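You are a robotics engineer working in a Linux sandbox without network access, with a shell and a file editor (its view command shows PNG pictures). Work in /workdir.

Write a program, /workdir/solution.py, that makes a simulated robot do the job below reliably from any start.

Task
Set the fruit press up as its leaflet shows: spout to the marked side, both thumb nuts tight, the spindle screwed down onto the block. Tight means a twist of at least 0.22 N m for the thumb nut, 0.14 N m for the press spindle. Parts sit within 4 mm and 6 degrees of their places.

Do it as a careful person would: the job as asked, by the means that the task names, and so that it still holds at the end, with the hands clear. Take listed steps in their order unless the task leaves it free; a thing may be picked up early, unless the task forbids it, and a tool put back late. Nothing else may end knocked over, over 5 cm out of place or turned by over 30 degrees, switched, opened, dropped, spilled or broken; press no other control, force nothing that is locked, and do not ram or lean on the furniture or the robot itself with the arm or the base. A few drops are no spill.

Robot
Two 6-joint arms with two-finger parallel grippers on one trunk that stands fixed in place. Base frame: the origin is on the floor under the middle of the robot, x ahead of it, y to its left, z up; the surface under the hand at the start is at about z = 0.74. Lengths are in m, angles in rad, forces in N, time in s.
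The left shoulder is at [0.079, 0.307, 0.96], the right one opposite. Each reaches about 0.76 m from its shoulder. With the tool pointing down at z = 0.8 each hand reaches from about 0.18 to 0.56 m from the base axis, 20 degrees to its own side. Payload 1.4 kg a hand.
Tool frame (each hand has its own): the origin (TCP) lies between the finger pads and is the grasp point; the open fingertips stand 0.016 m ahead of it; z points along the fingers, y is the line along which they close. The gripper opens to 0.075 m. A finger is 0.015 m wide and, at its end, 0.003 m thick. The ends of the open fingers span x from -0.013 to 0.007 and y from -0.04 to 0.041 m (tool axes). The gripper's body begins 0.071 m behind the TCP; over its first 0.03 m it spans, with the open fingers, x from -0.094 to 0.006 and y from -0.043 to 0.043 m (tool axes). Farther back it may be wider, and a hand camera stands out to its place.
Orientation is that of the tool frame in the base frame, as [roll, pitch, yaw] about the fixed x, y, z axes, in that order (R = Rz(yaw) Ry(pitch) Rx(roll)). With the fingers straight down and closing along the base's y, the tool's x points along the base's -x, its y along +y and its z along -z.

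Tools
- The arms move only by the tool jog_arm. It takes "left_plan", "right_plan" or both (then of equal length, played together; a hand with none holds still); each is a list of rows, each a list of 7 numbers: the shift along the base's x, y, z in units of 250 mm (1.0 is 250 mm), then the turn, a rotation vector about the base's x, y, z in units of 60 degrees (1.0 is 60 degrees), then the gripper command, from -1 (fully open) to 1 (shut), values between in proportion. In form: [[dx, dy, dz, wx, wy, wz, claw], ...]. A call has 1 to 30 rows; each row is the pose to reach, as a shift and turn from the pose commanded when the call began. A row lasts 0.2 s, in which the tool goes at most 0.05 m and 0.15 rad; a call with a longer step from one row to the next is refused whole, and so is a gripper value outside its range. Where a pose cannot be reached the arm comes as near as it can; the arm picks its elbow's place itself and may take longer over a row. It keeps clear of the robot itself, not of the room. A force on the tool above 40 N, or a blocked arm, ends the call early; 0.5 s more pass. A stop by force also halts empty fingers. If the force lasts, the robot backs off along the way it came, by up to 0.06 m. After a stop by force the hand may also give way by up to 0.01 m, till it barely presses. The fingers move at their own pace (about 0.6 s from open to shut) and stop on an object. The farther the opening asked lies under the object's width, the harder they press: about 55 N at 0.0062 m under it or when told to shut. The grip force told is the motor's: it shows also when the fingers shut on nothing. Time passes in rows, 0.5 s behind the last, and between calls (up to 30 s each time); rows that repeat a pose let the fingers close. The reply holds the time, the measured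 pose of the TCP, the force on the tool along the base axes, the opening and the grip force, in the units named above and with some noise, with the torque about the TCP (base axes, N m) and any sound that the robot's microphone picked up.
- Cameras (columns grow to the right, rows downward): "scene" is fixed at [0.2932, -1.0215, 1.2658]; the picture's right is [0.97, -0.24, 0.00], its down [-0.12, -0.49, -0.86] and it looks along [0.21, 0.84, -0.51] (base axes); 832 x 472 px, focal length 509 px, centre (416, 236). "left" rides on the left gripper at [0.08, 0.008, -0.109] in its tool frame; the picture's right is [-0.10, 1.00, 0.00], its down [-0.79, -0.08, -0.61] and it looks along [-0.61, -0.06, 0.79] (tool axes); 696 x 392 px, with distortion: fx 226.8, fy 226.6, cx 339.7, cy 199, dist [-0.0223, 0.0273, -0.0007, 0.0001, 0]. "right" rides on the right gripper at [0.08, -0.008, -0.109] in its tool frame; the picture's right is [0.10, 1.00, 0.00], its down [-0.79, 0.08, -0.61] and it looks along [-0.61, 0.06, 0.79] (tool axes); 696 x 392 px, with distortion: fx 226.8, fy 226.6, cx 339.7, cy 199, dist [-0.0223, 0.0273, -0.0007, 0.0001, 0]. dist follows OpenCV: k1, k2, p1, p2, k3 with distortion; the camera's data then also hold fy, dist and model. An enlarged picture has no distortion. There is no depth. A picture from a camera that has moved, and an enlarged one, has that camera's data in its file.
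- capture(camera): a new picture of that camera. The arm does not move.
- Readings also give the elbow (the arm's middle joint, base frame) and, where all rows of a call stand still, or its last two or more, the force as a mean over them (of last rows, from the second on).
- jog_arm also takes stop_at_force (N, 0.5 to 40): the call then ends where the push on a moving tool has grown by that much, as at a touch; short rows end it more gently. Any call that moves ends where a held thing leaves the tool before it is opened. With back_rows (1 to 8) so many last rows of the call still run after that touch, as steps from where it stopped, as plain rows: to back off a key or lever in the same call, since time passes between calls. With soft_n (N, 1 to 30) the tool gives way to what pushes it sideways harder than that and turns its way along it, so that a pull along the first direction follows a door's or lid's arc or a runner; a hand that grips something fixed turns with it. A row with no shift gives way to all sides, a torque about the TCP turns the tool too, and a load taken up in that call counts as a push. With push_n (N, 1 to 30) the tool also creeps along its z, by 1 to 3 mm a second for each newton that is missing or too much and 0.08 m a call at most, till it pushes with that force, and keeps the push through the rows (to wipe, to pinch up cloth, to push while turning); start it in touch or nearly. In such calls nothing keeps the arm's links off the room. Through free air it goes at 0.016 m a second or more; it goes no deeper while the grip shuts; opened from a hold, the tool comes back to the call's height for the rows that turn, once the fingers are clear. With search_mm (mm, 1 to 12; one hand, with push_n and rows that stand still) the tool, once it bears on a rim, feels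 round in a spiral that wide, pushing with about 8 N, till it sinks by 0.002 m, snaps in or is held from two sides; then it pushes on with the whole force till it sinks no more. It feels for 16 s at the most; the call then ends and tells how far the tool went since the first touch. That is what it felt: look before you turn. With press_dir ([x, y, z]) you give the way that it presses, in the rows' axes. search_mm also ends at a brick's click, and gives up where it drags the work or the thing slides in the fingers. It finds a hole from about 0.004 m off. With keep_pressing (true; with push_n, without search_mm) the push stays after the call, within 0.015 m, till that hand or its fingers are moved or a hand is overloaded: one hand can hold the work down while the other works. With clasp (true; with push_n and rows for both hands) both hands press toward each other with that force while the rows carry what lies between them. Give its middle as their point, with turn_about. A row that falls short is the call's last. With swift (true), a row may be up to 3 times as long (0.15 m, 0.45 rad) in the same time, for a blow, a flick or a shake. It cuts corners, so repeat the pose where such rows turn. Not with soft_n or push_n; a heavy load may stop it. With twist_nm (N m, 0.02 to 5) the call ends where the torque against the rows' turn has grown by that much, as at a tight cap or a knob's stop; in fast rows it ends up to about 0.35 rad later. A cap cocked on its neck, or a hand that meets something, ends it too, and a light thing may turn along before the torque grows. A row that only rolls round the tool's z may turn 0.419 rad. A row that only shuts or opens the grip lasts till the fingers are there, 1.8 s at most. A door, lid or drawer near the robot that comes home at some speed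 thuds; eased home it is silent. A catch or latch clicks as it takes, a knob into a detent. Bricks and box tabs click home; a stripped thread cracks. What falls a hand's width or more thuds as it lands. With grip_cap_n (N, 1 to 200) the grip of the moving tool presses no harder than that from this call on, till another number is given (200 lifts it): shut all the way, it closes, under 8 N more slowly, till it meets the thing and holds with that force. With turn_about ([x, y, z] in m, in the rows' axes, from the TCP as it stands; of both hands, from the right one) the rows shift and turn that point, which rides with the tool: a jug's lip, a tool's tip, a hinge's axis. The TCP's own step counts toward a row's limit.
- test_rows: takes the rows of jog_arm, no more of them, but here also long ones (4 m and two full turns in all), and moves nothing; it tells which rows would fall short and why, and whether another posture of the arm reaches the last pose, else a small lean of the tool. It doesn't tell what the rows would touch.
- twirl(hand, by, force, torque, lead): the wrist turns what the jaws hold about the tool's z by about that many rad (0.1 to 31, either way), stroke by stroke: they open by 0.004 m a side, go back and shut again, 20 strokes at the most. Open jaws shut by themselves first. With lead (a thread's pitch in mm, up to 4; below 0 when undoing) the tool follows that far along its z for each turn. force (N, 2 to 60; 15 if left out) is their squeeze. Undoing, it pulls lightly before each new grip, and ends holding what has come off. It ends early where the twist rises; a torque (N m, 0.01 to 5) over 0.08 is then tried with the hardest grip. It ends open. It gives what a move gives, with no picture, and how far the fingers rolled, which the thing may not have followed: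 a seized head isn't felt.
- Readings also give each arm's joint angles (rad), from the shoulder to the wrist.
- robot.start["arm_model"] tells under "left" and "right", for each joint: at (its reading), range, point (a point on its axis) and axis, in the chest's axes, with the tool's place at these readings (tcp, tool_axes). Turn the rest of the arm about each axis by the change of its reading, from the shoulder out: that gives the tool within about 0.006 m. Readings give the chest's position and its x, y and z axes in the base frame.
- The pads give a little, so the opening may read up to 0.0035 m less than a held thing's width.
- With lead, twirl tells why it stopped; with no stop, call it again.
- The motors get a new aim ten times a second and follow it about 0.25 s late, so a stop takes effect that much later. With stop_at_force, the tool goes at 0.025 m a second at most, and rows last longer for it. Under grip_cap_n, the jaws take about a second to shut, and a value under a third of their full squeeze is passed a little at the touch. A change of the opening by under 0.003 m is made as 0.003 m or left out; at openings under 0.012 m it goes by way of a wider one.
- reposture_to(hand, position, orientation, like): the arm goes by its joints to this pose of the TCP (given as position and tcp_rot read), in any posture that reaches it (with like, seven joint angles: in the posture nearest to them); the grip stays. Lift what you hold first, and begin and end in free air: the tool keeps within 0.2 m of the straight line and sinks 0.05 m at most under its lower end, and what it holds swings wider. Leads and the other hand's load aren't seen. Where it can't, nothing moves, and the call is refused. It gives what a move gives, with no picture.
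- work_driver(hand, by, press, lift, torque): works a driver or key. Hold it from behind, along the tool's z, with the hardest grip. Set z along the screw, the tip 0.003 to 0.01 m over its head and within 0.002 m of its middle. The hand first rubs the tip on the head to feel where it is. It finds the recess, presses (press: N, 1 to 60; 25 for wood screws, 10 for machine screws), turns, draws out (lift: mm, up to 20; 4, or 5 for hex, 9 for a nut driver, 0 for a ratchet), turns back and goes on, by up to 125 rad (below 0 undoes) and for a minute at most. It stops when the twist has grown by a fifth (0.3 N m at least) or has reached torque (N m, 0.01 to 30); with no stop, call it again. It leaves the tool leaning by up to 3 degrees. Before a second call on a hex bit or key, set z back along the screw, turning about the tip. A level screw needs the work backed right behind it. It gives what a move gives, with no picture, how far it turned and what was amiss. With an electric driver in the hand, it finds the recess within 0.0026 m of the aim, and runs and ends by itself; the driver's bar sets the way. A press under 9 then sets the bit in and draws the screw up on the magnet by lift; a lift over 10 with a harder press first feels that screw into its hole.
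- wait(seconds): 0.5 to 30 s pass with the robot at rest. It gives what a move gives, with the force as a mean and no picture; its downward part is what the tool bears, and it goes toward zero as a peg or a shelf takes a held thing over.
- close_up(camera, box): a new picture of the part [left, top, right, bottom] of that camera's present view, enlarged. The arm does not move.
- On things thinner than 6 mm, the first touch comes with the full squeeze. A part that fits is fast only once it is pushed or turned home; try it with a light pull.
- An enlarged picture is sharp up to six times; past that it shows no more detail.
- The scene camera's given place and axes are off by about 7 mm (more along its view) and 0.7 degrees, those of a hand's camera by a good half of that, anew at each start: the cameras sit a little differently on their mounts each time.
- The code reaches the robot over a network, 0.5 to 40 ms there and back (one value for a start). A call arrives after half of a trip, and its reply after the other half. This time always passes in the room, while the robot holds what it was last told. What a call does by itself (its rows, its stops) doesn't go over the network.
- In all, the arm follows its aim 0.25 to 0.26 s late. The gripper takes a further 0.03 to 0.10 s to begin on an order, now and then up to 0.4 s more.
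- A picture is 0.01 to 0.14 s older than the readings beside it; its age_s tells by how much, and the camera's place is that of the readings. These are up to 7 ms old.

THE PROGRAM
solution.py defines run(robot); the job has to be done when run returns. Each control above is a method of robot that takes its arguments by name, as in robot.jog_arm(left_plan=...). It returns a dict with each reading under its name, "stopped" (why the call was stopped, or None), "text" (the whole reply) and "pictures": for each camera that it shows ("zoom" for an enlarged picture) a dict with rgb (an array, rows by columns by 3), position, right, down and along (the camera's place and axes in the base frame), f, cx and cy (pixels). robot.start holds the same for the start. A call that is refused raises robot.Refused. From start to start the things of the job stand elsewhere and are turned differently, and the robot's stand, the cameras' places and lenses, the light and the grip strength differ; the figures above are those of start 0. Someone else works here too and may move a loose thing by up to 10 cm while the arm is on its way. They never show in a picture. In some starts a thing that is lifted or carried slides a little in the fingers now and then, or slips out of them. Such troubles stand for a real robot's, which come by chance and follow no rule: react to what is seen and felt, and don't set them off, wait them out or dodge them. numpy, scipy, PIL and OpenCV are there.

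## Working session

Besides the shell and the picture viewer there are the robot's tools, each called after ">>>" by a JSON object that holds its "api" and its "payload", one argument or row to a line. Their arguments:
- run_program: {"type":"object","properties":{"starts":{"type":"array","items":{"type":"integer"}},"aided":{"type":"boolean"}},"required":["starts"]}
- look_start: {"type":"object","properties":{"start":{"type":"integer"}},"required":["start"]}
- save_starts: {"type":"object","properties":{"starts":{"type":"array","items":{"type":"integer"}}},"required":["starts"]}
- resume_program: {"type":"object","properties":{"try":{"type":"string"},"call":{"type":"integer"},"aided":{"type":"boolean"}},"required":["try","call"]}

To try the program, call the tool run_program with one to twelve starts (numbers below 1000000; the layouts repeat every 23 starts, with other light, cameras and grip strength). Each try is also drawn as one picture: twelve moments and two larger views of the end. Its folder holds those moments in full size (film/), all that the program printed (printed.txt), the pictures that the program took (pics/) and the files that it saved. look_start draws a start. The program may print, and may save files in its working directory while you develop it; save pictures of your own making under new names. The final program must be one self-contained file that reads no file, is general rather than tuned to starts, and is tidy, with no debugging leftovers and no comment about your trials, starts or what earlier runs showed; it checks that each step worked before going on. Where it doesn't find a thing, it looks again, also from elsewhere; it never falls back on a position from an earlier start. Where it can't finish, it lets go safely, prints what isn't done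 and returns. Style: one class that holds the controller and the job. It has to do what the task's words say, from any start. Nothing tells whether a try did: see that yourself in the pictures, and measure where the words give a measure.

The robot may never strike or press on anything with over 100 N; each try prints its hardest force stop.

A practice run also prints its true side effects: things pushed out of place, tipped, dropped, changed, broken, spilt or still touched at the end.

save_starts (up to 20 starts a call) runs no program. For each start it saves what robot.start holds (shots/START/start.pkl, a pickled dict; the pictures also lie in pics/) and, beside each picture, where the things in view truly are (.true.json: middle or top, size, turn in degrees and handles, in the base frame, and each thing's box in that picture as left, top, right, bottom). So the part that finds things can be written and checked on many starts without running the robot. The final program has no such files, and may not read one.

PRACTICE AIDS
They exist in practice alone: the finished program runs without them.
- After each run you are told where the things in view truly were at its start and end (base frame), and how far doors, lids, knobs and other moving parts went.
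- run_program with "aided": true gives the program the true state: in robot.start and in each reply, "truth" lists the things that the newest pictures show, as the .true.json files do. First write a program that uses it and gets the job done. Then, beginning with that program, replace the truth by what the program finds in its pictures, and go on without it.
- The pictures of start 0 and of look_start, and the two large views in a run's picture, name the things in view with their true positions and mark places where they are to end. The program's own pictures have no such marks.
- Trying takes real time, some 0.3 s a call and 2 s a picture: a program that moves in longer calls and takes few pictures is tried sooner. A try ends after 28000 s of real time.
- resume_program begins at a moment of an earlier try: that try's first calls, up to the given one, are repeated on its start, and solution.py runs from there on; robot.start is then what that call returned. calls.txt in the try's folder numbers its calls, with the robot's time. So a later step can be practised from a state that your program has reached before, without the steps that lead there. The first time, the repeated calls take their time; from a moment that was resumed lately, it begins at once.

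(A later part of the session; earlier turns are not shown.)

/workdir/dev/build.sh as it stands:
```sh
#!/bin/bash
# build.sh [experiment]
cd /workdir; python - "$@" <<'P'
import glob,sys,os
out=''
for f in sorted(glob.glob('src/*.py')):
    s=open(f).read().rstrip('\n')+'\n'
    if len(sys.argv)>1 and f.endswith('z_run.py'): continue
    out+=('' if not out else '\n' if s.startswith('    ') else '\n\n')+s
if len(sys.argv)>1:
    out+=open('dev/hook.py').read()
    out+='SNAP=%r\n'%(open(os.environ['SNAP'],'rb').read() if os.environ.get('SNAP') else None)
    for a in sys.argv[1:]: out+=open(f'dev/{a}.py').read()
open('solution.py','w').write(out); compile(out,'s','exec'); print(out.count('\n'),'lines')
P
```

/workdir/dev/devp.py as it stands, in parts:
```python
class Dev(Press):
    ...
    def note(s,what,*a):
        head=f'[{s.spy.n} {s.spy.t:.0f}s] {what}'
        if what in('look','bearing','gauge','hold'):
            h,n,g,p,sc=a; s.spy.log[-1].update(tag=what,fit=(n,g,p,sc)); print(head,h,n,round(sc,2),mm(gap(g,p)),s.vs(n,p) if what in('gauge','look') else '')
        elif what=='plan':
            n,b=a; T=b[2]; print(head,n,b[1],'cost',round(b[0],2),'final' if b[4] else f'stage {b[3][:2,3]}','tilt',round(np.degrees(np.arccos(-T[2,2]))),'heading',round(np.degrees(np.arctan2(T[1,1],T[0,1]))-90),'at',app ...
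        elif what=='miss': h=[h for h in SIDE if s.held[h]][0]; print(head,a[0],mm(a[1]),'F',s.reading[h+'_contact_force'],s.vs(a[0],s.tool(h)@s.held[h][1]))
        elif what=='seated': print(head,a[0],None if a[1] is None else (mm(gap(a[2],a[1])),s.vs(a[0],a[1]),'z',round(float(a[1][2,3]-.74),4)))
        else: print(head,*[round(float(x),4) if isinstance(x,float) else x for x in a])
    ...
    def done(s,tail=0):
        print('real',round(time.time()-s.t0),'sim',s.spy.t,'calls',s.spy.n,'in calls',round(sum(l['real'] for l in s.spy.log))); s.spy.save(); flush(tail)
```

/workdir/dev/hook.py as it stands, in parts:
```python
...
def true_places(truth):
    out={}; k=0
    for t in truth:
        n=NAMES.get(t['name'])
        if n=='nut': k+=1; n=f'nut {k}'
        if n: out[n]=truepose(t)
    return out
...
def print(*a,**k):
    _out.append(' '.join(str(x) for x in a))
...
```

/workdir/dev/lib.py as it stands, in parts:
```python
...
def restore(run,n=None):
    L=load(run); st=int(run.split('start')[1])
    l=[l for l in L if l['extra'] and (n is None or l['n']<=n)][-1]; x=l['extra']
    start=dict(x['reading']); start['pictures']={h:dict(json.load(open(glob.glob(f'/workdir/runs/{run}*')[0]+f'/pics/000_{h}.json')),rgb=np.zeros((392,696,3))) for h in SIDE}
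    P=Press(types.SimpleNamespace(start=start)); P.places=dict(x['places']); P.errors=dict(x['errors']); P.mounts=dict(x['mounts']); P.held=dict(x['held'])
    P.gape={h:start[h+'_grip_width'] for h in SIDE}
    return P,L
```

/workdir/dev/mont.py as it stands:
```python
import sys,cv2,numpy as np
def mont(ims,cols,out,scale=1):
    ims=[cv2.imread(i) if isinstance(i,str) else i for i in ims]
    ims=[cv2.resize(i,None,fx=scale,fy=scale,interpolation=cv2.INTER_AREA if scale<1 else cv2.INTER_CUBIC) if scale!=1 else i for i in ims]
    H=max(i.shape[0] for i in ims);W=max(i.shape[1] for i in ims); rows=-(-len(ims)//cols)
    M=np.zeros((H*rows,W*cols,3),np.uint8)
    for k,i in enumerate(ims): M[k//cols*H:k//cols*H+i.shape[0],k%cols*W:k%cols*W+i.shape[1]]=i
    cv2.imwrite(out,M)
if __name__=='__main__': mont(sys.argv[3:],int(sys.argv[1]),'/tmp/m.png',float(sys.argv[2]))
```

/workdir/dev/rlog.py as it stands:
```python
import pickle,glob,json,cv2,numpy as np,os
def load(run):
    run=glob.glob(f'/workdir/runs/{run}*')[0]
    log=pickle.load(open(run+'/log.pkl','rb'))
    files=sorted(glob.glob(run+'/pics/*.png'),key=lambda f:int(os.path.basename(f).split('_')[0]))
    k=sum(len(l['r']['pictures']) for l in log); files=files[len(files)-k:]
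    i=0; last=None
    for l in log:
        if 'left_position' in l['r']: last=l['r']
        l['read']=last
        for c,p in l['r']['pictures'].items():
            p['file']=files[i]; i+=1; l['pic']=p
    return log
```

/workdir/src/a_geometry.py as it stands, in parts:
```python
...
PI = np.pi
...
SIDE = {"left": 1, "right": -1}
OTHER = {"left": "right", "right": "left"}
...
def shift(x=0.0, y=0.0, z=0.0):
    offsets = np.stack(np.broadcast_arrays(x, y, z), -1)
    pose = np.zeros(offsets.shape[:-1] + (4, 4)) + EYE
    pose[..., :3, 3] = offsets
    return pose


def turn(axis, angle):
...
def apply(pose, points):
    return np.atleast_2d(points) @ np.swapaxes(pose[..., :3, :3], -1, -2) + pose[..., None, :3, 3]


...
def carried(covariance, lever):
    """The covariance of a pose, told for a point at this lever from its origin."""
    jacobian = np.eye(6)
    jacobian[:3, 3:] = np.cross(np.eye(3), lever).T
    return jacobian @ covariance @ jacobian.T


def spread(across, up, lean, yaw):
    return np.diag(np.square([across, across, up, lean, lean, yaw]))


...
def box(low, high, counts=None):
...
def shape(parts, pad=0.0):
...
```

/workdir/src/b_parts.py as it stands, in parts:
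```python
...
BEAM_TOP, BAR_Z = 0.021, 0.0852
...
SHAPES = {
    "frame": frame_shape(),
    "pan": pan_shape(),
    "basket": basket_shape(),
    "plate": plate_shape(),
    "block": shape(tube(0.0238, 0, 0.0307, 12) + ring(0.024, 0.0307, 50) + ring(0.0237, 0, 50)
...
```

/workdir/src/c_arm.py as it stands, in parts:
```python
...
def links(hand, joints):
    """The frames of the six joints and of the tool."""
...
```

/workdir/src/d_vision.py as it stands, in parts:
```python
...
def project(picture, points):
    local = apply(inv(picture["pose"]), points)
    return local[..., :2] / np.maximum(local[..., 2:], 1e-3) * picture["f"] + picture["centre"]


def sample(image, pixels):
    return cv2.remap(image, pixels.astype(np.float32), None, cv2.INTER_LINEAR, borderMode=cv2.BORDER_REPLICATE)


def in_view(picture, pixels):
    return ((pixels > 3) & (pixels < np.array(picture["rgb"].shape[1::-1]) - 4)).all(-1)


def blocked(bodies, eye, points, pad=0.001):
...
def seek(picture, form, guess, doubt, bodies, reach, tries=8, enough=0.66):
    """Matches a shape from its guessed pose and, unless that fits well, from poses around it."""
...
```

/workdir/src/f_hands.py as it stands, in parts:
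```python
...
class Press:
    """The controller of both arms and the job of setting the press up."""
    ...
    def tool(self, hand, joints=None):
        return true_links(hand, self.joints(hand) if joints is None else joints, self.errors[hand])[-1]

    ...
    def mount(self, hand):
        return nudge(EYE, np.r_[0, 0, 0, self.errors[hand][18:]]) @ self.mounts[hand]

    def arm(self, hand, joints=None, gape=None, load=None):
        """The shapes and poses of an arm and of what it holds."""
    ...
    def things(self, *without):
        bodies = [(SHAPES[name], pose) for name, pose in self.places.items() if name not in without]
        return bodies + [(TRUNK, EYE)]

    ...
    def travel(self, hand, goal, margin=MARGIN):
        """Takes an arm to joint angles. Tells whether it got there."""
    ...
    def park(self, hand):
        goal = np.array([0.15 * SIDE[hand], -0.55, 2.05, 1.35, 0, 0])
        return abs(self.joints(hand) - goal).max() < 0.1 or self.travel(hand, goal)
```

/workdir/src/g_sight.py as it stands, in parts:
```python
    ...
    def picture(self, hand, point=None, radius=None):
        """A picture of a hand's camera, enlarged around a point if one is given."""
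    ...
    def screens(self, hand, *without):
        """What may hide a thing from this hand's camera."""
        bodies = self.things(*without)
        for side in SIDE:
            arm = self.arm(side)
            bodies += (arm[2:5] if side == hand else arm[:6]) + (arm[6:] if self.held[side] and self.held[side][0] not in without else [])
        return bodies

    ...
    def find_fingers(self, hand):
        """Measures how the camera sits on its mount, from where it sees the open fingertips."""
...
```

```bash
cd /workdir/dev; cat > c2.py <<'P'
from lib import *
T=json.load(open('truth.json'))
C=[(b,*q,0,0) for q in ((-.5,1.7,1.5),(0,1.35,1.5),(-.3,1.75,1.5),(0,1.6,1.5),(-.2,1.5,1.5)) for b in (-1.,-.7,-.35,0,.35,.7)]
C=np.array(C); rows=[]; names=[]
for st in range(20):
    start=pickle.load(open(f'../shots/{st}/start.pkl','rb')); P=Press(types.SimpleNamespace(start=start))
    pl=true_places(T[str(st)]); pl.setdefault('frame',shift(.495,-.25,.74)@turn('z',-PI/2)); P.places=pl
    V={n:[] for n in pl}
    for h,s in SIDE.items():
        for q in C:
            q=q*[s,1,1,1,1,1]; cam=dict(pose=P.tool(h,q)@P.mount(h),f=226.8,centre=np.array([339.7,199]),rgb=np.zeros((392,696,1)))
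            oq=np.array([0.15*-s,-0.55,2.05,1.35,0,0]); arm=P.arm(h,q,.075)[2:5]+P.arm(OTHER[h],oq,.075)
            for n,p in pl.items():
                pts=apply(p,SHAPES[n]['points'][::5]); px=project(cam,pts); eye=cam['pose'][:3,3]
                ok=((px>20)&(px<[676,372])).all(1)&~blocked(arm+P.things(n,'rest' if 'nut' in n else n),eye,pts,.004)
                V[n].append(norm(eye-p[:3,3]) if ok.mean()>.85 else 9)
    for n in V: rows.append(V[n]); names.append((st,n))
R=np.array(rows).reshape(len(rows),2,-1).min(1); sel=[]
for k in range(6):
    sc=[np.minimum(np.sort(R[:,sel+[j]],1)[:,0],1.5).mean()+.3*(np.minimum(np.sort(R[:,sel+[j]],1)[:,1],1.5).mean() if sel else 0) for j in range(len(C))]
    for j in sel: sc[j]=9
    j=int(np.argmin(sc)); sel.append(j); m=R[:,sel].min(1); print(C[j][:4],(m>5).sum(),np.percentile(m[m<5],[50,90,100]), 'tcp',links('left',C[j])[-1][:3,3])
sel=[1,3,5,9]; m=R[:,sel].min(1); print('old',(m>5).sum(),np.percentile(m[m<5],[50,90,100]))
fr=np.array([r for r,n in zip(rows,names) if n[1]=='frame']).reshape(20,2,-1)
for j in range(len(C)): print(C[j][:4],(fr[:,:,j]<5).sum(0),end='; ')
P
OMP_NUM_THREADS=1 python c2.py
```

```text
[-0.35 -0.2   1.5   1.5 ] 33 [0.5958 0.8086 1.1993] tcp [0.2729 0.2223 1.1009]
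[ 0.   -0.3   1.75  1.5 ] 23 [0.5446 0.6568 0.9525] tcp [0.2405 0.3    1.057 ]
[-0.35  0.    1.6   1.5 ] 18 [0.5189 0.6443 0.8905] tcp [0.2786 0.2202 1.0349]
[0.   0.   1.35 1.5 ] 16 [0.5111 0.6131 0.8905] tcp [0.3329 0.3    1.0934]
[0.7 0.  1.6 1.5] 13 [0.5076 0.6077 0.8209] tcp [0.238  0.4499 1.0349]
[ 0.35 -0.5   1.7   1.5 ] 10 [0.5093 0.6081 0.86  ] tcp [0.2131 0.3559 1.1003]
old 23 [0.5396 0.6663 0.8475]
[-1.  -0.5  1.7  1.5] [ 9 16]; [-0.7 -0.5  1.7  1.5] [17 19]; [-0.35 -0.5   1.7   1.5 ] [14 19]; [ 0.  -0.5  1.7  1.5] [19 19]; [ 0.35 -0.5   1.7   1.5 ] [ 7 18]; [ 0.7 -0.5  1.7  1.5] [1 2]; [-1.    0.    1.35  1.5 ] [ 5 11]; [-0.7   0.    1.35  1.5 ] [17 17]; [-0.35  0.    1.35  1.5 ] [10 19]; [0.   0.   1.35 1.5 ] [19 19]; [0.35 0.   1.35 1.5 ] [ 1 11]; [0.7  0.   1.35 1.5 ] [0 0]; [-1.   -0.3   1.75  1.5 ] [0 4]; [-0.7  -0.3   1.75  1.5 ] [4 6]; [-0.35 -0.3   1.75  1.5 ] [1 7]; [ 0.   -0.3   1.75  1.5 ] [11  1]; [ 0.35 -0.3   1.75  1.5 ] [10 19]; [ 0.7  -0.3   1.75  1.5 ] [1 6]; [-1.   0.   1.6  1.5] [0 4]; [-0.7  0.   1.6  1.5] [0 0]; [-0.35  0.    1.6   1.5 ] [0 3]; [0.  0.  1.6 1.5] [11  0]; [0.35 0.   1.6  1.5 ] [ 7 16]; [0.7 0.  1.6 1.5] [1 2]; [-1.  -0.2  1.5  1.5] [ 9 11]; [-0.7 -0.2  1.5  1.5] [17 17]; [-0.35 -0.2   1.5   1.5 ] [10 18]; [ 0.  -0.2  1.5  1.5] [19 19]; [ 0.35 -0.2   1.5   1.5 ] [ 2 14]; [ 0.7 -0.2  1.5  1.5] [0 0]; 
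```

```bash
cd /workdir/dev; sed -i 's/((-.5,1.7,1.5),(0,1.35,1.5),(-.3,1.75,1.5),(0,1.6,1.5),(-.2,1.5,1.5))/((-.5,1.7,1.5),(0,1.35,1.5),(0,1.15,1.5),(0,1.6,1.5),(-.2,1.5,1.5),(.3,1.0,1.5))/; s/ok.mean()>.85/ok.mean()>.75/' c2.py; sed -i '/^sel=\[1,3/,$d' c2.py; cat >> c2.py <<'P'
for k in (3,6):
  m=R[:,sel[:k]].min(1); print([(n,) for n,x in zip(names,m) if x>5])
P
OMP_NUM_THREADS=1 python c2.py
```

```text
[ 0.  -0.5  1.7  1.5] 22 [0.5822 0.6896 1.068 ] tcp [0.223  0.3    1.1003]
[-0.35  0.    1.35  1.5 ] 6 [0.54   0.6575 0.9001] tcp [0.3163 0.2064 1.0934]
[-0.35  0.    1.6   1.5 ] 4 [0.5077 0.6228 0.8905] tcp [0.2786 0.2202 1.0349]
[0.7 0.  1.6 1.5] 2 [0.4982 0.613  0.8475] tcp [0.238  0.4499 1.0349]
[0.  0.3 1.  1.5] 2 [0.4873 0.5599 0.749 ] tcp [0.4171 0.3    1.0944]
[0.  0.  1.6 1.5] 2 [0.4828 0.5599 0.749 ] tcp [0.2927 0.3    1.0349]
[((5, 'pan'),), ((5, 'plate'),), ((5, 'block'),), ((10, 'spindle'),)]
[((5, 'plate'),), ((10, 'spindle'),)]
```

```bash
cd /workdir/dev; sed -i 's/np.arccos(-T\[2,2\])/np.arccos(np.clip(-T[2,2],-1,1))/' devp.py; cat > e9.py <<'P'
LK=np.array([(0,-.5,1.7,1.5),(-.7,-.5,1.7,1.5),(-.35,0,1.35,1.5),(0,.3,1.,1.5),(-.35,0,1.6,1.5),(.5,0,1.6,1.5),(.9,-.5,1.7,1.5)])
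def run(robot):
    p=Dev(robot); spy=p.spy
    try:
        p.places={'frame':true_places(spy.truth).get('frame',shift(.495,-.2,.74)@turn('z',-PI/2))}
        for h in SIDE: p.park(h)
        for h,s in SIDE.items():
            for k,q in enumerate(LK):
                spy.tag='move'; p.travel(h,np.r_[q[0]*s,q[1:],0,0])
                if k==0: spy.tag='fingers'; print(p.find_fingers(h))
                spy.tag='survey'; p.picture(h); H=p.lenses[h]['rgb'].shape[0]
                for y in (0,118):
                    for x in (0,224,448): spy.tag='tile'; spy.close_up(camera=h,box=[x,y,x+248,y+140])
            p.park(h)
    except Exception: print(traceback.format_exc())
    finally: p.done(1)
P
./build.sh devp e9
```

```text
1422 lines
```

>>> {"api": "run_program", "payload": {
  "starts": [0,1,3,5,8,9,10,12,14,16,17,19],
  "aided": true
}}

```text
start 0: the program ran to its end; ended at 41 s after 118 calls; force stops 0; side effects: none; picture: runs/016_start0/film.png
truly, at the start (base frame, m): juice pan middle [0.585, 0.087, 0.751], turned 95.0 degrees; slatted press basket middle [0.268, -0.245, 0.782], turned 64.0 degrees; pressing plate middle [0.386, 0.117, 0.754], turned 71.0 degrees; packing block middle [0.557, 0.216, 0.756], turned -173.0 degrees; cross beam middle [0.598, -0.392, 0.751], turned 86.0 degrees; thumb nut middle [0.458, -0.339, 0.793], turned -67.0 degrees; thumb nut middle [0.478, -0.385, 0.793], turned -67.0 degrees; press spindle middle [0.401, -0.564, 0.748], turned 15.0 degrees; spindle rest middle [0.48, -0.39, 0.761], turned -67.0 degrees; press frame middle [0.495, -0.15, 0.833], turned -90.0 degrees; clay seedling pot middle [0.05, 0.705, 0.964], turned 0.0 degrees
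truly, at the end (base frame, m): juice pan middle [0.585, 0.087, 0.751], turned 95.0 degrees; slatted press basket middle [0.268, -0.245, 0.782], turned 64.0 degrees; pressing plate middle [0.386, 0.117, 0.754], turned 71.0 degrees; packing block middle [0.557, 0.216, 0.756], turned -173.0 degrees; cross beam middle [0.598, -0.392, 0.751], turned 86.0 degrees; thumb nut middle [0.458, -0.339, 0.793], turned -67.0 degrees; thumb nut middle [0.478, -0.385, 0.793], turned -67.0 degrees; press spindle middle [0.401, -0.564, 0.748], turned 15.0 degrees; spindle rest middle [0.48, -0.39, 0.761], turned -67.0 degrees; press frame middle [0.495, -0.15, 0.833], turned -90.0 degrees
real 141 sim 41.3 calls 118 in calls 140

start 1: the program ran to its end; ended at 42 s after 118 calls; force stops 0; side effects: none; picture: runs/016_start1/film.png
truly, at the start (base frame, m): juice pan middle [0.594, 0.182, 0.751], turned -115.0 degrees; slatted press basket middle [0.315, -0.275, 0.782], turned -157.0 degrees; pressing plate middle [0.391, 0.279, 0.754], turned -104.0 degrees; packing block middle [0.257, 0.062, 0.756], turned 93.0 degrees; cross beam middle [0.659, -0.235, 0.751], turned -84.0 degrees; thumb nut middle [0.331, -0.389, 0.793], turned -74.0 degrees; thumb nut middle [0.345, -0.437, 0.793], turned -74.0 degrees; press spindle middle [0.467, -0.442, 0.748], turned 36.0 degrees; press frame middle [0.495, -0.1, 0.833], turned -90.0 degrees; spindle rest middle [0.346, -0.442, 0.761], turned -74.0 degrees
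truly, at the end (base frame, m): juice pan middle [0.594, 0.182, 0.751], turned -115.0 degrees; slatted press basket middle [0.315, -0.275, 0.782], turned -157.0 degrees; pressing plate middle [0.391, 0.279, 0.754], turned -104.0 degrees; packing block middle [0.257, 0.062, 0.756], turned 93.0 degrees; cross beam middle [0.659, -0.235, 0.751], turned -84.0 degrees; thumb nut middle [0.331, -0.389, 0.793], turned -74.0 degrees; thumb nut middle [0.345, -0.437, 0.793], turned -74.0 degrees; press spindle middle [0.467, -0.442, 0.748], turned 36.0 degrees; spindle rest middle [0.346, -0.442, 0.761], turned -74.0 degrees; press frame middle [0.495, -0.1, 0.833], turned -90.0 degrees
real 134 sim 42.0 calls 118 in calls 132

start 3: the program ran to its end; ended at 42 s after 118 calls; force stops 0; side effects: none; picture: runs/016_start3/film.png
truly, at the start (base frame, m): juice pan middle [0.295, 0.297, 0.751], turned 125.0 degrees; slatted press basket middle [0.572, -0.16, 0.782], turned -126.0 degrees; pressing plate middle [0.453, 0.484, 0.754], turned -131.0 degrees; packing block middle [0.704, 0.29, 0.756], turned 38.0 degrees; cross beam middle [0.603, -0.337, 0.751], turned 173.0 degrees; thumb nut middle [0.346, -0.253, 0.793], turned -75.0 degrees; thumb nut middle [0.359, -0.302, 0.793], turned -75.0 degrees; press spindle middle [0.252, -0.03, 0.748], turned -115.0 degrees; spindle rest middle [0.36, -0.306, 0.761], turned -75.0 degrees; press frame middle [0.495, 0.05, 0.833], turned -90.0 degrees
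truly, at the end (base frame, m): juice pan middle [0.295, 0.297, 0.751], turned 125.0 degrees; slatted press basket middle [0.572, -0.16, 0.782], turned -126.0 degrees; pressing plate middle [0.453, 0.484, 0.754], turned -131.0 degrees; packing block middle [0.704, 0.29, 0.756], turned 38.0 degrees; cross beam middle [0.603, -0.337, 0.751], turned 173.0 degrees; thumb nut middle [0.346, -0.253, 0.793], turned -75.0 degrees; thumb nut middle [0.359, -0.302, 0.793], turned -75.0 degrees; press spindle middle [0.252, -0.03, 0.748], turned -115.0 degrees; spindle rest middle [0.36, -0.306, 0.761], turned -75.0 degrees
real 145 sim 41.9 calls 118 in calls 144

start 5: the program ran to its end; ended at 43 s after 118 calls; force stops 0; side effects: none; picture: runs/016_start5/film.png
truly, at the start (base frame, m): juice pan middle [0.222, 0.685, 0.751], turned 42.0 degrees; slatted press basket middle [0.743, 0.173, 0.782], turned -141.0 degrees; pressing plate middle [0.053, 0.5, 0.754], turned 89.0 degrees; packing block middle [0.152, 0.592, 0.756], turned 120.0 degrees; cross beam middle [0.603, 0.385, 0.751], turned 147.0 degrees; thumb nut middle [0.486, 0.077, 0.793], turned -70.0 degrees; thumb nut middle [0.503, 0.03, 0.793], turned -70.0 degrees; press spindle middle [0.533, 0.195, 0.748], turned -118.0 degrees; spindle rest middle [0.504, 0.025, 0.761], turned -70.0 degrees; press frame middle [0.385, 0.385, 0.833], turned -45.0 degrees
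truly, at the end (base frame, m): juice pan middle [0.222, 0.685, 0.751], turned 42.0 degrees; slatted press basket middle [0.743, 0.173, 0.782], turned -141.0 degrees; pressing plate middle [0.053, 0.5, 0.754], turned 89.0 degrees; packing block middle [0.152, 0.592, 0.756], turned 120.0 degrees; cross beam middle [0.603, 0.385, 0.751], turned 147.0 degrees; thumb nut middle [0.486, 0.077, 0.793], turned -70.0 degrees; thumb nut middle [0.503, 0.03, 0.793], turned -70.0 degrees; press spindle middle [0.533, 0.195, 0.748], turned -118.0 degrees; press frame middle [0.385, 0.385, 0.833], turned -45.0 degrees
real 142 sim 42.7 calls 118 in calls 141

start 8: the program ran to its end; ended at 45 s after 118 calls; force stops 0; side effects: none; picture: runs/016_start8/film.png
truly, at the start (base frame, m): juice pan middle [0.475, 0.018, 0.751], turned -35.0 degrees; slatted press basket middle [0.297, -0.26, 0.782], turned 83.0 degrees; pressing plate middle [0.477, 0.22, 0.754], turned -2.0 degrees; packing block middle [0.624, -0.11, 0.756], turned 50.0 degrees; cross beam middle [0.552, -0.547, 0.751], turned 93.0 degrees; thumb nut middle [0.455, -0.615, 0.793], turned -88.0 degrees; thumb nut middle [0.457, -0.665, 0.793], turned -88.0 degrees; press spindle middle [0.43, -0.423, 0.748], turned -124.0 degrees; clay seedling pot middle [0.05, 0.605, 0.964], turned 0.0 degrees; spindle rest middle [0.457, -0.67, 0.761], turned -88.0 degrees
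truly, at the end (base frame, m): juice pan middle [0.475, 0.018, 0.751], turned -35.0 degrees; slatted press basket middle [0.297, -0.26, 0.782], turned 83.0 degrees; pressing plate middle [0.477, 0.22, 0.754], turned -2.0 degrees; packing block middle [0.624, -0.11, 0.756], turned 50.0 degrees; cross beam middle [0.552, -0.547, 0.751], turned 93.0 degrees; thumb nut middle [0.455, -0.615, 0.793], turned -88.0 degrees; thumb nut middle [0.457, -0.665, 0.793], turned -88.0 degrees; press spindle middle [0.43, -0.423, 0.748], turned -124.0 degrees; clay seedling pot middle [0.05, 0.605, 0.964], turned 0.0 degrees; press frame middle [0.495, -0.25, 0.833], turned -90.0 degrees; clay seedling pot middle [-0.1, 0.605, 0.964], turned 0.0 degrees
real 147 sim 45.4 calls 118 in calls 146

start 9: the program ran to its end; ended at 39 s after 118 calls; force stops 0; side effects: none; picture: runs/016_start9/film.png
truly, at the start (base frame, m): juice pan middle [0.295, 0.127, 0.751], turned -79.0 degrees; slatted press basket middle [0.25, -0.23, 0.782], turned -106.0 degrees; pressing plate middle [0.53, 0.309, 0.754], turned 117.0 degrees; packing block middle [0.447, 0.06, 0.756], turned 72.0 degrees; cross beam middle [0.564, -0.457, 0.751], turned -55.0 degrees; thumb nut middle [0.374, -0.361, 0.793], turned -60.0 degrees; thumb nut middle [0.399, -0.404, 0.793], turned -60.0 degrees; press spindle middle [0.543, -0.681, 0.748], turned 115.0 degrees; spindle rest middle [0.402, -0.409, 0.761], turned -60.0 degrees; press frame middle [0.495, -0.15, 0.833], turned -90.0 degrees
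truly, at the end (base frame, m): juice pan middle [0.295, 0.127, 0.751], turned -79.0 degrees; slatted press basket middle [0.25, -0.23, 0.782], turned -106.0 degrees; pressing plate middle [0.53, 0.309, 0.754], turned 117.0 degrees; packing block middle [0.447, 0.06, 0.756], turned 72.0 degrees; cross beam middle [0.564, -0.457, 0.751], turned -55.0 degrees; thumb nut middle [0.374, -0.361, 0.793], turned -60.0 degrees; thumb nut middle [0.399, -0.404, 0.793], turned -60.0 degrees; press spindle middle [0.543, -0.681, 0.748], turned 115.0 degrees; spindle rest middle [0.402, -0.409, 0.761], turned -60.0 degrees; press frame middle [0.495, -0.15, 0.833], turned -90.0 degrees
real 143 sim 39.0 calls 118 in calls 142

start 10: the program ran to its end; ended at 43 s after 118 calls; force stops 0; side effects: none; picture: runs/016_start10/film.png
truly, at the start (base frame, m): juice pan middle [0.541, 0.076, 0.751], turned 2.0 degrees; slatted press basket middle [0.276, -0.263, 0.782], turned 148.0 degrees; pressing plate middle [0.474, 0.251, 0.754], turned 99.0 degrees; packing block middle [0.378, 0.053, 0.756], turned 78.0 degrees; cross beam middle [0.582, -0.466, 0.751], turned -112.0 degrees; thumb nut middle [0.412, -0.455, 0.793], turned -105.0 degrees; thumb nut middle [0.399, -0.503, 0.793], turned -105.0 degrees; press spindle middle [0.372, -0.601, 0.748], turned 82.0 degrees; press frame middle [0.495, -0.15, 0.833], turned -90.0 degrees; spindle rest middle [0.398, -0.508, 0.761], turned -105.0 degrees
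truly, at the end (base frame, m): juice pan middle [0.541, 0.076, 0.751], turned 2.0 degrees; slatted press basket middle [0.276, -0.263, 0.782], turned 148.0 degrees; pressing plate middle [0.474, 0.251, 0.754], turned 99.0 degrees; packing block middle [0.378, 0.053, 0.756], turned 78.0 degrees; cross beam middle [0.582, -0.466, 0.751], turned -112.0 degrees; thumb nut middle [0.412, -0.455, 0.793], turned -105.0 degrees; thumb nut middle [0.399, -0.503, 0.793], turned -105.0 degrees; press spindle middle [0.372, -0.601, 0.748], turned 82.0 degrees; spindle rest middle [0.398, -0.508, 0.761], turned -105.0 degrees; press frame middle [0.495, -0.15, 0.833], turned -90.0 degrees
real 138 sim 43.5 calls 118 in calls 137

start 12: the program ran to its end; ended at 42 s after 118 calls; force stops 0; side effects: none; picture: runs/016_start12/film.png
truly, at the start (base frame, m): juice pan middle [0.493, -0.011, 0.751], turned 94.0 degrees; slatted press basket middle [0.319, -0.383, 0.782], turned -12.0 degrees; pressing plate middle [0.334, 0.12, 0.754], turned 88.0 degrees; packing block middle [0.311, -0.024, 0.756], turned 129.0 degrees; cross beam middle [0.632, -0.149, 0.751], turned 97.0 degrees; thumb nut middle [0.483, -0.47, 0.793], turned -107.0 degrees; thumb nut middle [0.468, -0.518, 0.793], turned -107.0 degrees; press spindle middle [0.555, -0.73, 0.748], turned -166.0 degrees; press frame middle [0.495, -0.25, 0.833], turned -90.0 degrees; spindle rest middle [0.467, -0.523, 0.761], turned -107.0 degrees
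truly, at the end (base frame, m): juice pan middle [0.493, -0.011, 0.751], turned 94.0 degrees; slatted press basket middle [0.319, -0.383, 0.782], turned -12.0 degrees; pressing plate middle [0.334, 0.12, 0.754], turned 88.0 degrees; packing block middle [0.311, -0.024, 0.756], turned 129.0 degrees; cross beam middle [0.632, -0.149, 0.751], turned 97.0 degrees; thumb nut middle [0.483, -0.47, 0.793], turned -107.0 degrees; thumb nut middle [0.468, -0.518, 0.793], turned -107.0 degrees; press spindle middle [0.555, -0.73, 0.748], turned -166.0 degrees; clay seedling pot middle [0.05, 0.605, 0.964], turned 0.0 degrees; press frame middle [0.495, -0.25, 0.833], turned -90.0 degrees; spindle rest middle [0.467, -0.523, 0.761], turned -107.0 degrees; clay seedling pot middle [-0.1, 0.605, 0.964], turned 0.0 degrees
real 144 sim 42.0 calls 118 in calls 143

start 14: the program ran to its end; ended at 42 s after 118 calls; force stops 0; side effects: none; picture: runs/016_start14/film.png
truly, at the start (base frame, m): juice pan middle [0.48, 0.215, 0.751], turned 20.0 degrees; slatted press basket middle [0.246, -0.236, 0.782], turned -101.0 degrees; pressing plate middle [0.401, 0.387, 0.754], turned -93.0 degrees; packing block middle [0.669, 0.071, 0.756], turned 76.0 degrees; cross beam middle [0.578, -0.302, 0.751], turned 115.0 degrees; thumb nut middle [0.378, -0.355, 0.793], turned -84.0 degrees; thumb nut middle [0.383, -0.404, 0.793], turned -84.0 degrees; press spindle middle [0.587, -0.495, 0.748], turned 163.0 degrees; press frame middle [0.495, -0.05, 0.833], turned -90.0 degrees; spindle rest middle [0.384, -0.409, 0.761], turned -84.0 degrees
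truly, at the end (base frame, m): juice pan middle [0.48, 0.215, 0.751], turned 20.0 degrees; slatted press basket middle [0.246, -0.236, 0.782], turned -101.0 degrees; pressing plate middle [0.401, 0.387, 0.754], turned -93.0 degrees; packing block middle [0.669, 0.071, 0.756], turned 76.0 degrees; cross beam middle [0.578, -0.302, 0.751], turned 115.0 degrees; thumb nut middle [0.378, -0.355, 0.793], turned -84.0 degrees; thumb nut middle [0.383, -0.404, 0.793], turned -84.0 degrees; press spindle middle [0.587, -0.495, 0.748], turned 163.0 degrees; spindle rest middle [0.384, -0.409, 0.761], turned -84.0 degrees
real 142 sim 42.1 calls 118 in calls 141

start 16: the program ran to its end; ended at 42 s after 118 calls; force stops 0; side effects: none; picture: runs/016_start16/film.png
truly, at the start (base frame, m): juice pan middle [0.425, 0.205, 0.751], turned -89.0 degrees; slatted press basket middle [0.495, -0.198, 0.782], turned -85.0 degrees; pressing plate middle [0.282, 0.375, 0.754], turned -29.0 degrees; packing block middle [0.511, 0.434, 0.756], turned 114.0 degrees; cross beam middle [0.642, -0.358, 0.751], turned -4.0 degrees; thumb nut middle [0.365, -0.279, 0.793], turned -108.0 degrees; thumb nut middle [0.349, -0.327, 0.793], turned -108.0 degrees; press spindle middle [0.604, -0.18, 0.748], turned -180.0 degrees; spindle rest middle [0.348, -0.331, 0.761], turned -108.0 degrees; press frame middle [0.495, 0.0, 0.833], turned -90.0 degrees
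truly, at the end (base frame, m): juice pan middle [0.425, 0.205, 0.751], turned -89.0 degrees; slatted press basket middle [0.495, -0.198, 0.782], turned -85.0 degrees; pressing plate middle [0.282, 0.375, 0.754], turned -29.0 degrees; packing block middle [0.511, 0.434, 0.756], turned 114.0 degrees; cross beam middle [0.642, -0.358, 0.751], turned -4.0 degrees; thumb nut middle [0.365, -0.279, 0.793], turned -108.0 degrees; thumb nut middle [0.349, -0.327, 0.793], turned -108.0 degrees; press spindle middle [0.604, -0.18, 0.748], turned -180.0 degrees; spindle rest middle [0.348, -0.331, 0.761], turned -108.0 degrees
real 138 sim 41.6 calls 118 in calls 137

start 17: the program ran to its end; ended at 42 s after 118 calls; force stops 0; side effects: none; picture: runs/016_start17/film.png
truly, at the start (base frame, m): juice pan middle [0.466, 0.184, 0.751], turned -69.0 degrees; slatted press basket middle [0.492, -0.249, 0.782], turned 173.0 degrees; pressing plate middle [0.359, 0.359, 0.754], turned -123.0 degrees; packing block middle [0.611, 0.34, 0.756], turned -110.0 degrees; cross beam middle [0.648, -0.385, 0.751], turned -99.0 degrees; thumb nut middle [0.424, -0.381, 0.793], turned -115.0 degrees; thumb nut middle [0.403, -0.426, 0.793], turned -115.0 degrees; press spindle middle [0.565, -0.443, 0.748], turned -33.0 degrees; spindle rest middle [0.401, -0.431, 0.761], turned -115.0 degrees; press frame middle [0.545, -0.05, 0.833], turned -90.0 degrees
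truly, at the end (base frame, m): juice pan middle [0.466, 0.184, 0.751], turned -69.0 degrees; slatted press basket middle [0.492, -0.249, 0.782], turned 173.0 degrees; pressing plate middle [0.359, 0.359, 0.754], turned -123.0 degrees; packing block middle [0.611, 0.34, 0.756], turned -110.0 degrees; cross beam middle [0.648, -0.385, 0.751], turned -99.0 degrees; thumb nut middle [0.424, -0.381, 0.793], turned -115.0 degrees; thumb nut middle [0.403, -0.426, 0.793], turned -115.0 degrees; press spindle middle [0.565, -0.443, 0.748], turned -33.0 degrees; spindle rest middle [0.401, -0.431, 0.761], turned -115.0 degrees
real 135 sim 42.4 calls 118 in calls 134

start 19: the program ran to its end; ended at 45 s after 118 calls; force stops 0; side effects: none; picture: runs/016_start19/film.png
truly, at the start (base frame, m): juice pan middle [0.514, 0.3, 0.751], turned -63.0 degrees; slatted press basket middle [0.667, -0.15, 0.782], turned -179.0 degrees; pressing plate middle [0.5, 0.531, 0.754], turned -180.0 degrees; packing block middle [0.355, 0.08, 0.756], turned 135.0 degrees; cross beam middle [0.607, -0.339, 0.751], turned 122.0 degrees; thumb nut middle [0.474, -0.19, 0.793], turned -111.0 degrees; thumb nut middle [0.456, -0.236, 0.793], turned -111.0 degrees; press spindle middle [0.32, -0.334, 0.748], turned 113.0 degrees; spindle rest middle [0.454, -0.241, 0.761], turned -111.0 degrees; press frame middle [0.545, 0.05, 0.833], turned -90.0 degrees
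truly, at the end (base frame, m): juice pan middle [0.514, 0.3, 0.751], turned -63.0 degrees; slatted press basket middle [0.667, -0.15, 0.782], turned -179.0 degrees; pressing plate middle [0.5, 0.531, 0.754], turned -180.0 degrees; packing block middle [0.355, 0.08, 0.756], turned 135.0 degrees; cross beam middle [0.607, -0.339, 0.751], turned 122.0 degrees; thumb nut middle [0.474, -0.19, 0.793], turned -111.0 degrees; thumb nut middle [0.456, -0.236, 0.793], turned -111.0 degrees; press spindle middle [0.32, -0.334, 0.748], turned 113.0 degrees; spindle rest middle [0.454, -0.241, 0.761], turned -111.0 degrees
real 139 sim 45.2 calls 118 in calls 138
```

```bash
cd /workdir/dev; cat > fake.py <<'P'
from lib import *
TR=json.load(open('/workdir/dev/truth.json'))
K=2.8
def lookouts(st):
    L=load(f'016_start{st}'+'/'*0) if False else None
    import rlog
    run=f'/workdir/runs/016_start{st}'
    g=glob.glob; rlog.glob=types.SimpleNamespace(glob=lambda p: [run] if p.endswith('*') and 'pics' not in p else g(p))
    L=rlog.load('x'); rlog.glob=glob; out=[]
    for l in L:
        if l['tag']=='survey':
            p=l['pic']; rgb=cv2.imread(p['file'])[...,::-1].copy(); h=l['args']['camera']
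            out.append(dict(hand=h,reading=l['extra']['reading'],mounts=l['extra']['mounts'],f=p['f'],c=np.array([p['cx'],p['cy']]),rgb=rgb,tiles=[]))
        elif l['tag']=='tile': out[-1]['tiles'].append(l['pic'])
    return out
def mosaic(o):
    if 'big' not in o:
        big=cv2.resize(o['rgb'],None,fx=K,fy=K,interpolation=cv2.INTER_CUBIC)
        for t in o['tiles']:
            im=cv2.imread(t['file'])[...,::-1].copy(); s=o['f']*K/t['f']
            A=np.array([[s,0,o['c'][0]*K-.5-s*(t['cx']-.5)],[0,s,o['c'][1]*K-.5-s*(t['cy']-.5)]])
            cv2.warpAffine(im,A,big.shape[1::-1],big,cv2.INTER_CUBIC,cv2.BORDER_TRANSPARENT)
        o['big']=big
    return o['big']
class Robot:
    def __init__(s,st):
        s.start=pickle.load(open(f'/workdir/shots/{st}/start.pkl','rb')); s.looks=lookouts(st); s.cur=None; s.n=0
    def close_up(s,camera,box):
        o=s.cur; assert o['hand']==camera; s.n+=1
        z=696/(box[2]-box[0]); H=int(round((box[3]-box[1])*z))
        if z<1.05: return dict(pictures=dict(zoom=dict(rgb=o['rgb'],f=o['f'],cx=o['c'][0],cy=o['c'][1])))
        big=mosaic(o); k=z/K
        if k<.8: big=cv2.GaussianBlur(big,(0,0),.4/k)
        A=np.array([[k,0,k*.5-box[0]*z-.5],[0,k,k*.5-box[1]*z-.5]])
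        return dict(pictures=dict(zoom=dict(rgb=cv2.warpAffine(big,A,(696,H),flags=cv2.INTER_CUBIC,borderMode=cv2.BORDER_REPLICATE),f=o['f']*z,cx=(o['c'][0]-box[0])*z,cy=(o['c'][1]-box[1])*z)))
def truth(st):
    P=true_places(TR[str(st)]); P.setdefault('frame',shift(.495,-.25,.74)@turn('z',-PI/2)); return P
def goto(P,o):
    P.robot.cur=o; P.reading=o['reading']; P.mounts[o['hand']]=o['mounts'][o['hand']]
ST=[0,1,3,5,8,9,10,12,14,16,17,19]
P
cat > c3.py <<'P'
from fake import *
import collections
S=collections.defaultdict(list)
def disc(r,z,n=60,r0=0):
    g=np.random.default_rng(0); a=g.uniform(0,6.3,n); q=np.sqrt(g.uniform(r0**2,r**2,n)); return np.c_[q*np.cos(a),q*np.sin(a),0*a+z]
def rect(x,y,z,n=60):
    g=np.random.default_rng(0); return np.c_[g.uniform(-x,x,n),g.uniform(-y,y,n),np.full(n,z)]
PT=dict(frame=rect(.1,.07,.025),beam=rect(.1,.014,.021),pan=disc(.06,.01),basket=disc(.05,.06),plate=disc(.036,.012),block=disc(.02,.016),nut=disc(.012,.015),rest=rect(.025,.02,.03)+[.045,0,0],spindle=rect(.022,.002,BAR_Z))
ims=[]
for st in ST:
    P=Press(Robot(st)); T=truth(st); P.places=dict(T); F=T['frame']
    for j,o in enumerate(P.robot.looks):
        if j%7 not in (0,2): continue
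        goto(P,o); h=o['hand']; z=P.picture(h,apply(F,(0,0,.08))[0],.22)
        seen,_,sc=seek(z,SHAPES['frame'],F,carried(spread(.012,.012,.08,.06),F[:3,3]-z['pose'][:3,3]),[],.1,25,.66)
        if sc<.6: print(st,j,'no',sc); continue
        pic=P.picture(h); pic['pose']=F@inv(seen)@pic['pose']; eye=pic['pose'][:3,3]
        pts=apply(F,rect(.55,.28,0,3000)); px=project(pic,pts); px=px[in_view(pic,px)&~blocked([(f,F@inv(seen)@p) for f,p in P.screens(h,*T)],eye,pts)]
        v=sample(pic['features'],px[None])[0]; tab=np.median(v,0); S['table'].append(tab); S['tablepx'].append((v-tab)[:100])
        for n,v in T.items():
            pts=apply(v,PT[n.split()[0]]); px=project(pic,pts)
            if in_view(pic,px).all() and not blocked(P.screens(h,n,'rest'),eye,pts,.01).any():
                f=sample(pic['features'],px[None])[0]-tab; n=n.split()[0]; S[n].append(np.median(f,0)); S[n+'px'].append(f)
for n,v in sorted(S.items()): v=np.vstack(v); print(n,len(v),*[np.percentile(v,q,axis=0).round(2) for q in (10,50,90)])
pickle.dump(dict(S),open('/tmp/S.pkl','wb'))
P
time OMP_NUM_THREADS=1 python c3.py
```

```text
Traceback (most recent call last):
  File "/workdir/dev/c3.py", line 11, in <module>
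    P=Press(Robot(st)); T=truth(st); P.places=dict(T); F=T['frame']
            ~~~~~^^^^
  File "/workdir/dev/fake.py", line 27, in __init__
    s.start=pickle.load(open(f'/workdir/shots/{st}/start.pkl','rb')); s.looks=lookouts(st); s.cur=None; s.n=0
                                                                              ~~~~~~~~^^^^
  File "/workdir/dev/fake.py", line 14, in lookouts
    elif l['tag']=='tile': out[-1]['tiles'].append(l['pic'])
                                                   ~^^^^^^^
KeyError: 'pic'

real	0m0.764s
user	0m0.640s
sys	0m0.070s
```

```bash
cd /workdir/dev; ls ../runs/016_start0/pics | grep png | wc -l; python - <<'P'
import pickle
L=pickle.load(open('../runs/016_start0/log.pkl','rb'))
print([(l['n'],l['tag'],list(l['r']['pictures']),l['r'].get('text','')[:200]) for l in L if l['name']=='close_up' and not l['r']['pictures']][:3], sum(l['name']=='close_up' for l in L))
print([(l['n'],l['tag'],l['name']) for l in L][:14])
P
```

```text
103
[] 100
[(1, None, 'jog_arm'), (2, None, 'jog_arm'), (3, 'move', 'jog_arm'), (4, 'fingers', 'close_up'), (5, 'survey', 'close_up'), (6, 'tile', 'close_up'), (7, 'tile', 'close_up'), (8, 'tile', 'close_up'), (9, 'tile', 'close_up'), (10, 'tile', 'close_up'), (11, 'tile', 'close_up'), (12, 'move', 'jog_arm'), (13, 'survey', 'close_up'), (14, 'tile', 'close_up')]
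```

```bash
cd /workdir/dev; sed -i "s|    run=glob.glob(f'/workdir/runs/{run}\*')\[0\]|    run=f'/workdir/runs/{run}'|" rlog.py; python - <<'P'
s=open('fake.py').read()
a=s.index("    L=load(f'016"); b=s.index("    for l in L:")
s=s[:a]+"    L=load(f'016_start{st}'); out=[]\n"+s[b:]
open('fake.py','w').write(s)
s=open('lib.py').read().replace("glob.glob(f'/workdir/runs/{run}*')[0]+f'/pics","f'/workdir/runs/{run}/pics")
open('lib.py','w').write(s)
P
grep -n "runs/" rlog.py lib.py; time OMP_NUM_THREADS=1 python c3.py
```

```text
rlog.py:3:    run=f'/workdir/runs/{run}'
lib.py:65:    start=dict(x['reading']); start['pictures']={h:dict(json.load(open(f'/workdir/runs/{run}/pics/000_{h}.json')),rgb=np.zeros((392,696,3))) for h in SIDE}Traceback (most recent call last):
  File "/workdir/dev/c3.py", line 11, in <module>
    P=Press(Robot(st)); T=truth(st); P.places=dict(T); F=T['frame']
            ~~~~~^^^^
  File "/workdir/dev/fake.py", line 23, in __init__
    s.start=pickle.load(open(f'/workdir/shots/{st}/start.pkl','rb')); s.looks=lookouts(st); s.cur=None; s.n=0
                                                                              ~~~~~~~~^^^^
  File "/workdir/dev/fake.py", line 10, in lookouts
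    elif l['tag']=='tile': out[-1]['tiles'].append(l['pic'])
                                                   ~^^^^^^^
KeyError: 'pic'

real	0m0.566s
user	0m0.516s
sys	0m0.048s
```

```bash
cd /workdir/dev; python - <<'P'
import pickle
L=pickle.load(open('../runs/016_start0/log.pkl','rb'))
print([(l['n'],l['tag'],l['name']) for l in L if l['tag']=='tile' and l['name']!='close_up'])
P
sed -i "s/elif l\['tag'\]=='tile':/elif l['tag']=='tile' and 'pic' in l:/" fake.py; time OMP_NUM_THREADS=1 python c3.py
```

```text
[(60, 'tile', 'jog_arm'), (118, 'tile', 'jog_arm')]
basket 14 [-0.58  0.14  0.28] [-0.38  0.17  0.33] [-0.29  0.24  0.38]
basketpx 840 [-1.06  0.01  0.06] [-0.42  0.18  0.33] [0.03 0.4  0.6 ]
beam 16 [-0.63  1.01  0.37] [-0.61  1.13  0.42] [-0.51  1.18  0.46]
beampx 960 [-0.67  0.76  0.35] [-0.6   1.1   0.42] [-0.48  1.2   0.54]
block 27 [-0.51  0.17  0.31] [-0.2   0.23  0.39] [0.   0.35 0.57]
blockpx 1620 [-0.86 -0.12 -0.25] [-0.2   0.24  0.39] [0.15 0.41 0.66]
frame 26 [-0.66  1.01  0.33] [-0.6   1.06  0.34] [-0.56  1.1   0.36]
framepx 1560 [-0.76  0.89  0.26] [-0.61  1.05  0.34] [-0.51  1.16  0.39]
nut 54 [-1.2  -0.16 -0.32] [-1.07 -0.13 -0.28] [-0.91 -0.09 -0.21]
nutpx 3240 [-1.48 -0.17 -0.33] [-1.09 -0.13 -0.27] [-0.89 -0.04 -0.17]
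pan 27 [-0.34 -0.29 -0.49] [-0.16 -0.19 -0.28] [-0.03 -0.15 -0.22]
panpx 1620 [-0.47 -0.3  -0.5 ] [-0.17 -0.18 -0.29] [ 0.08 -0.12 -0.19]
plate 28 [0.01 0.05 0.21] [0.05 0.08 0.25] [0.1  0.11 0.3 ]
platepx 1680 [-0.27  0.04  0.18] [0.05 0.08 0.26] [0.14 0.2  0.42]
rest 3 [ 0.22 -0.1   0.08] [ 0.24 -0.    0.15] [0.26 0.01 0.19]
restpx 180 [-0.18 -0.17  0.  ] [ 0.24 -0.    0.16] [0.31 0.14 0.35]
spindle 22 [-0.85 -0.18 -0.33] [-0.64 -0.12 -0.26] [-0.33 -0.05 -0.12]
spindlepx 1320 [-1.14 -0.2  -0.37] [-0.58 -0.13 -0.27] [ 0.28 -0.03 -0.08]
table 48 [5.02 0.11 0.31] [5.16 0.18 0.39] [5.29 0.23 0.48]
tablepx 4800 [-0.59 -0.06 -0.1 ] [ 0.01 -0.   -0.  ] [0.2  0.45 0.33]
real	0m15.915s
user	0m15.513s
sys	0m0.880s
```

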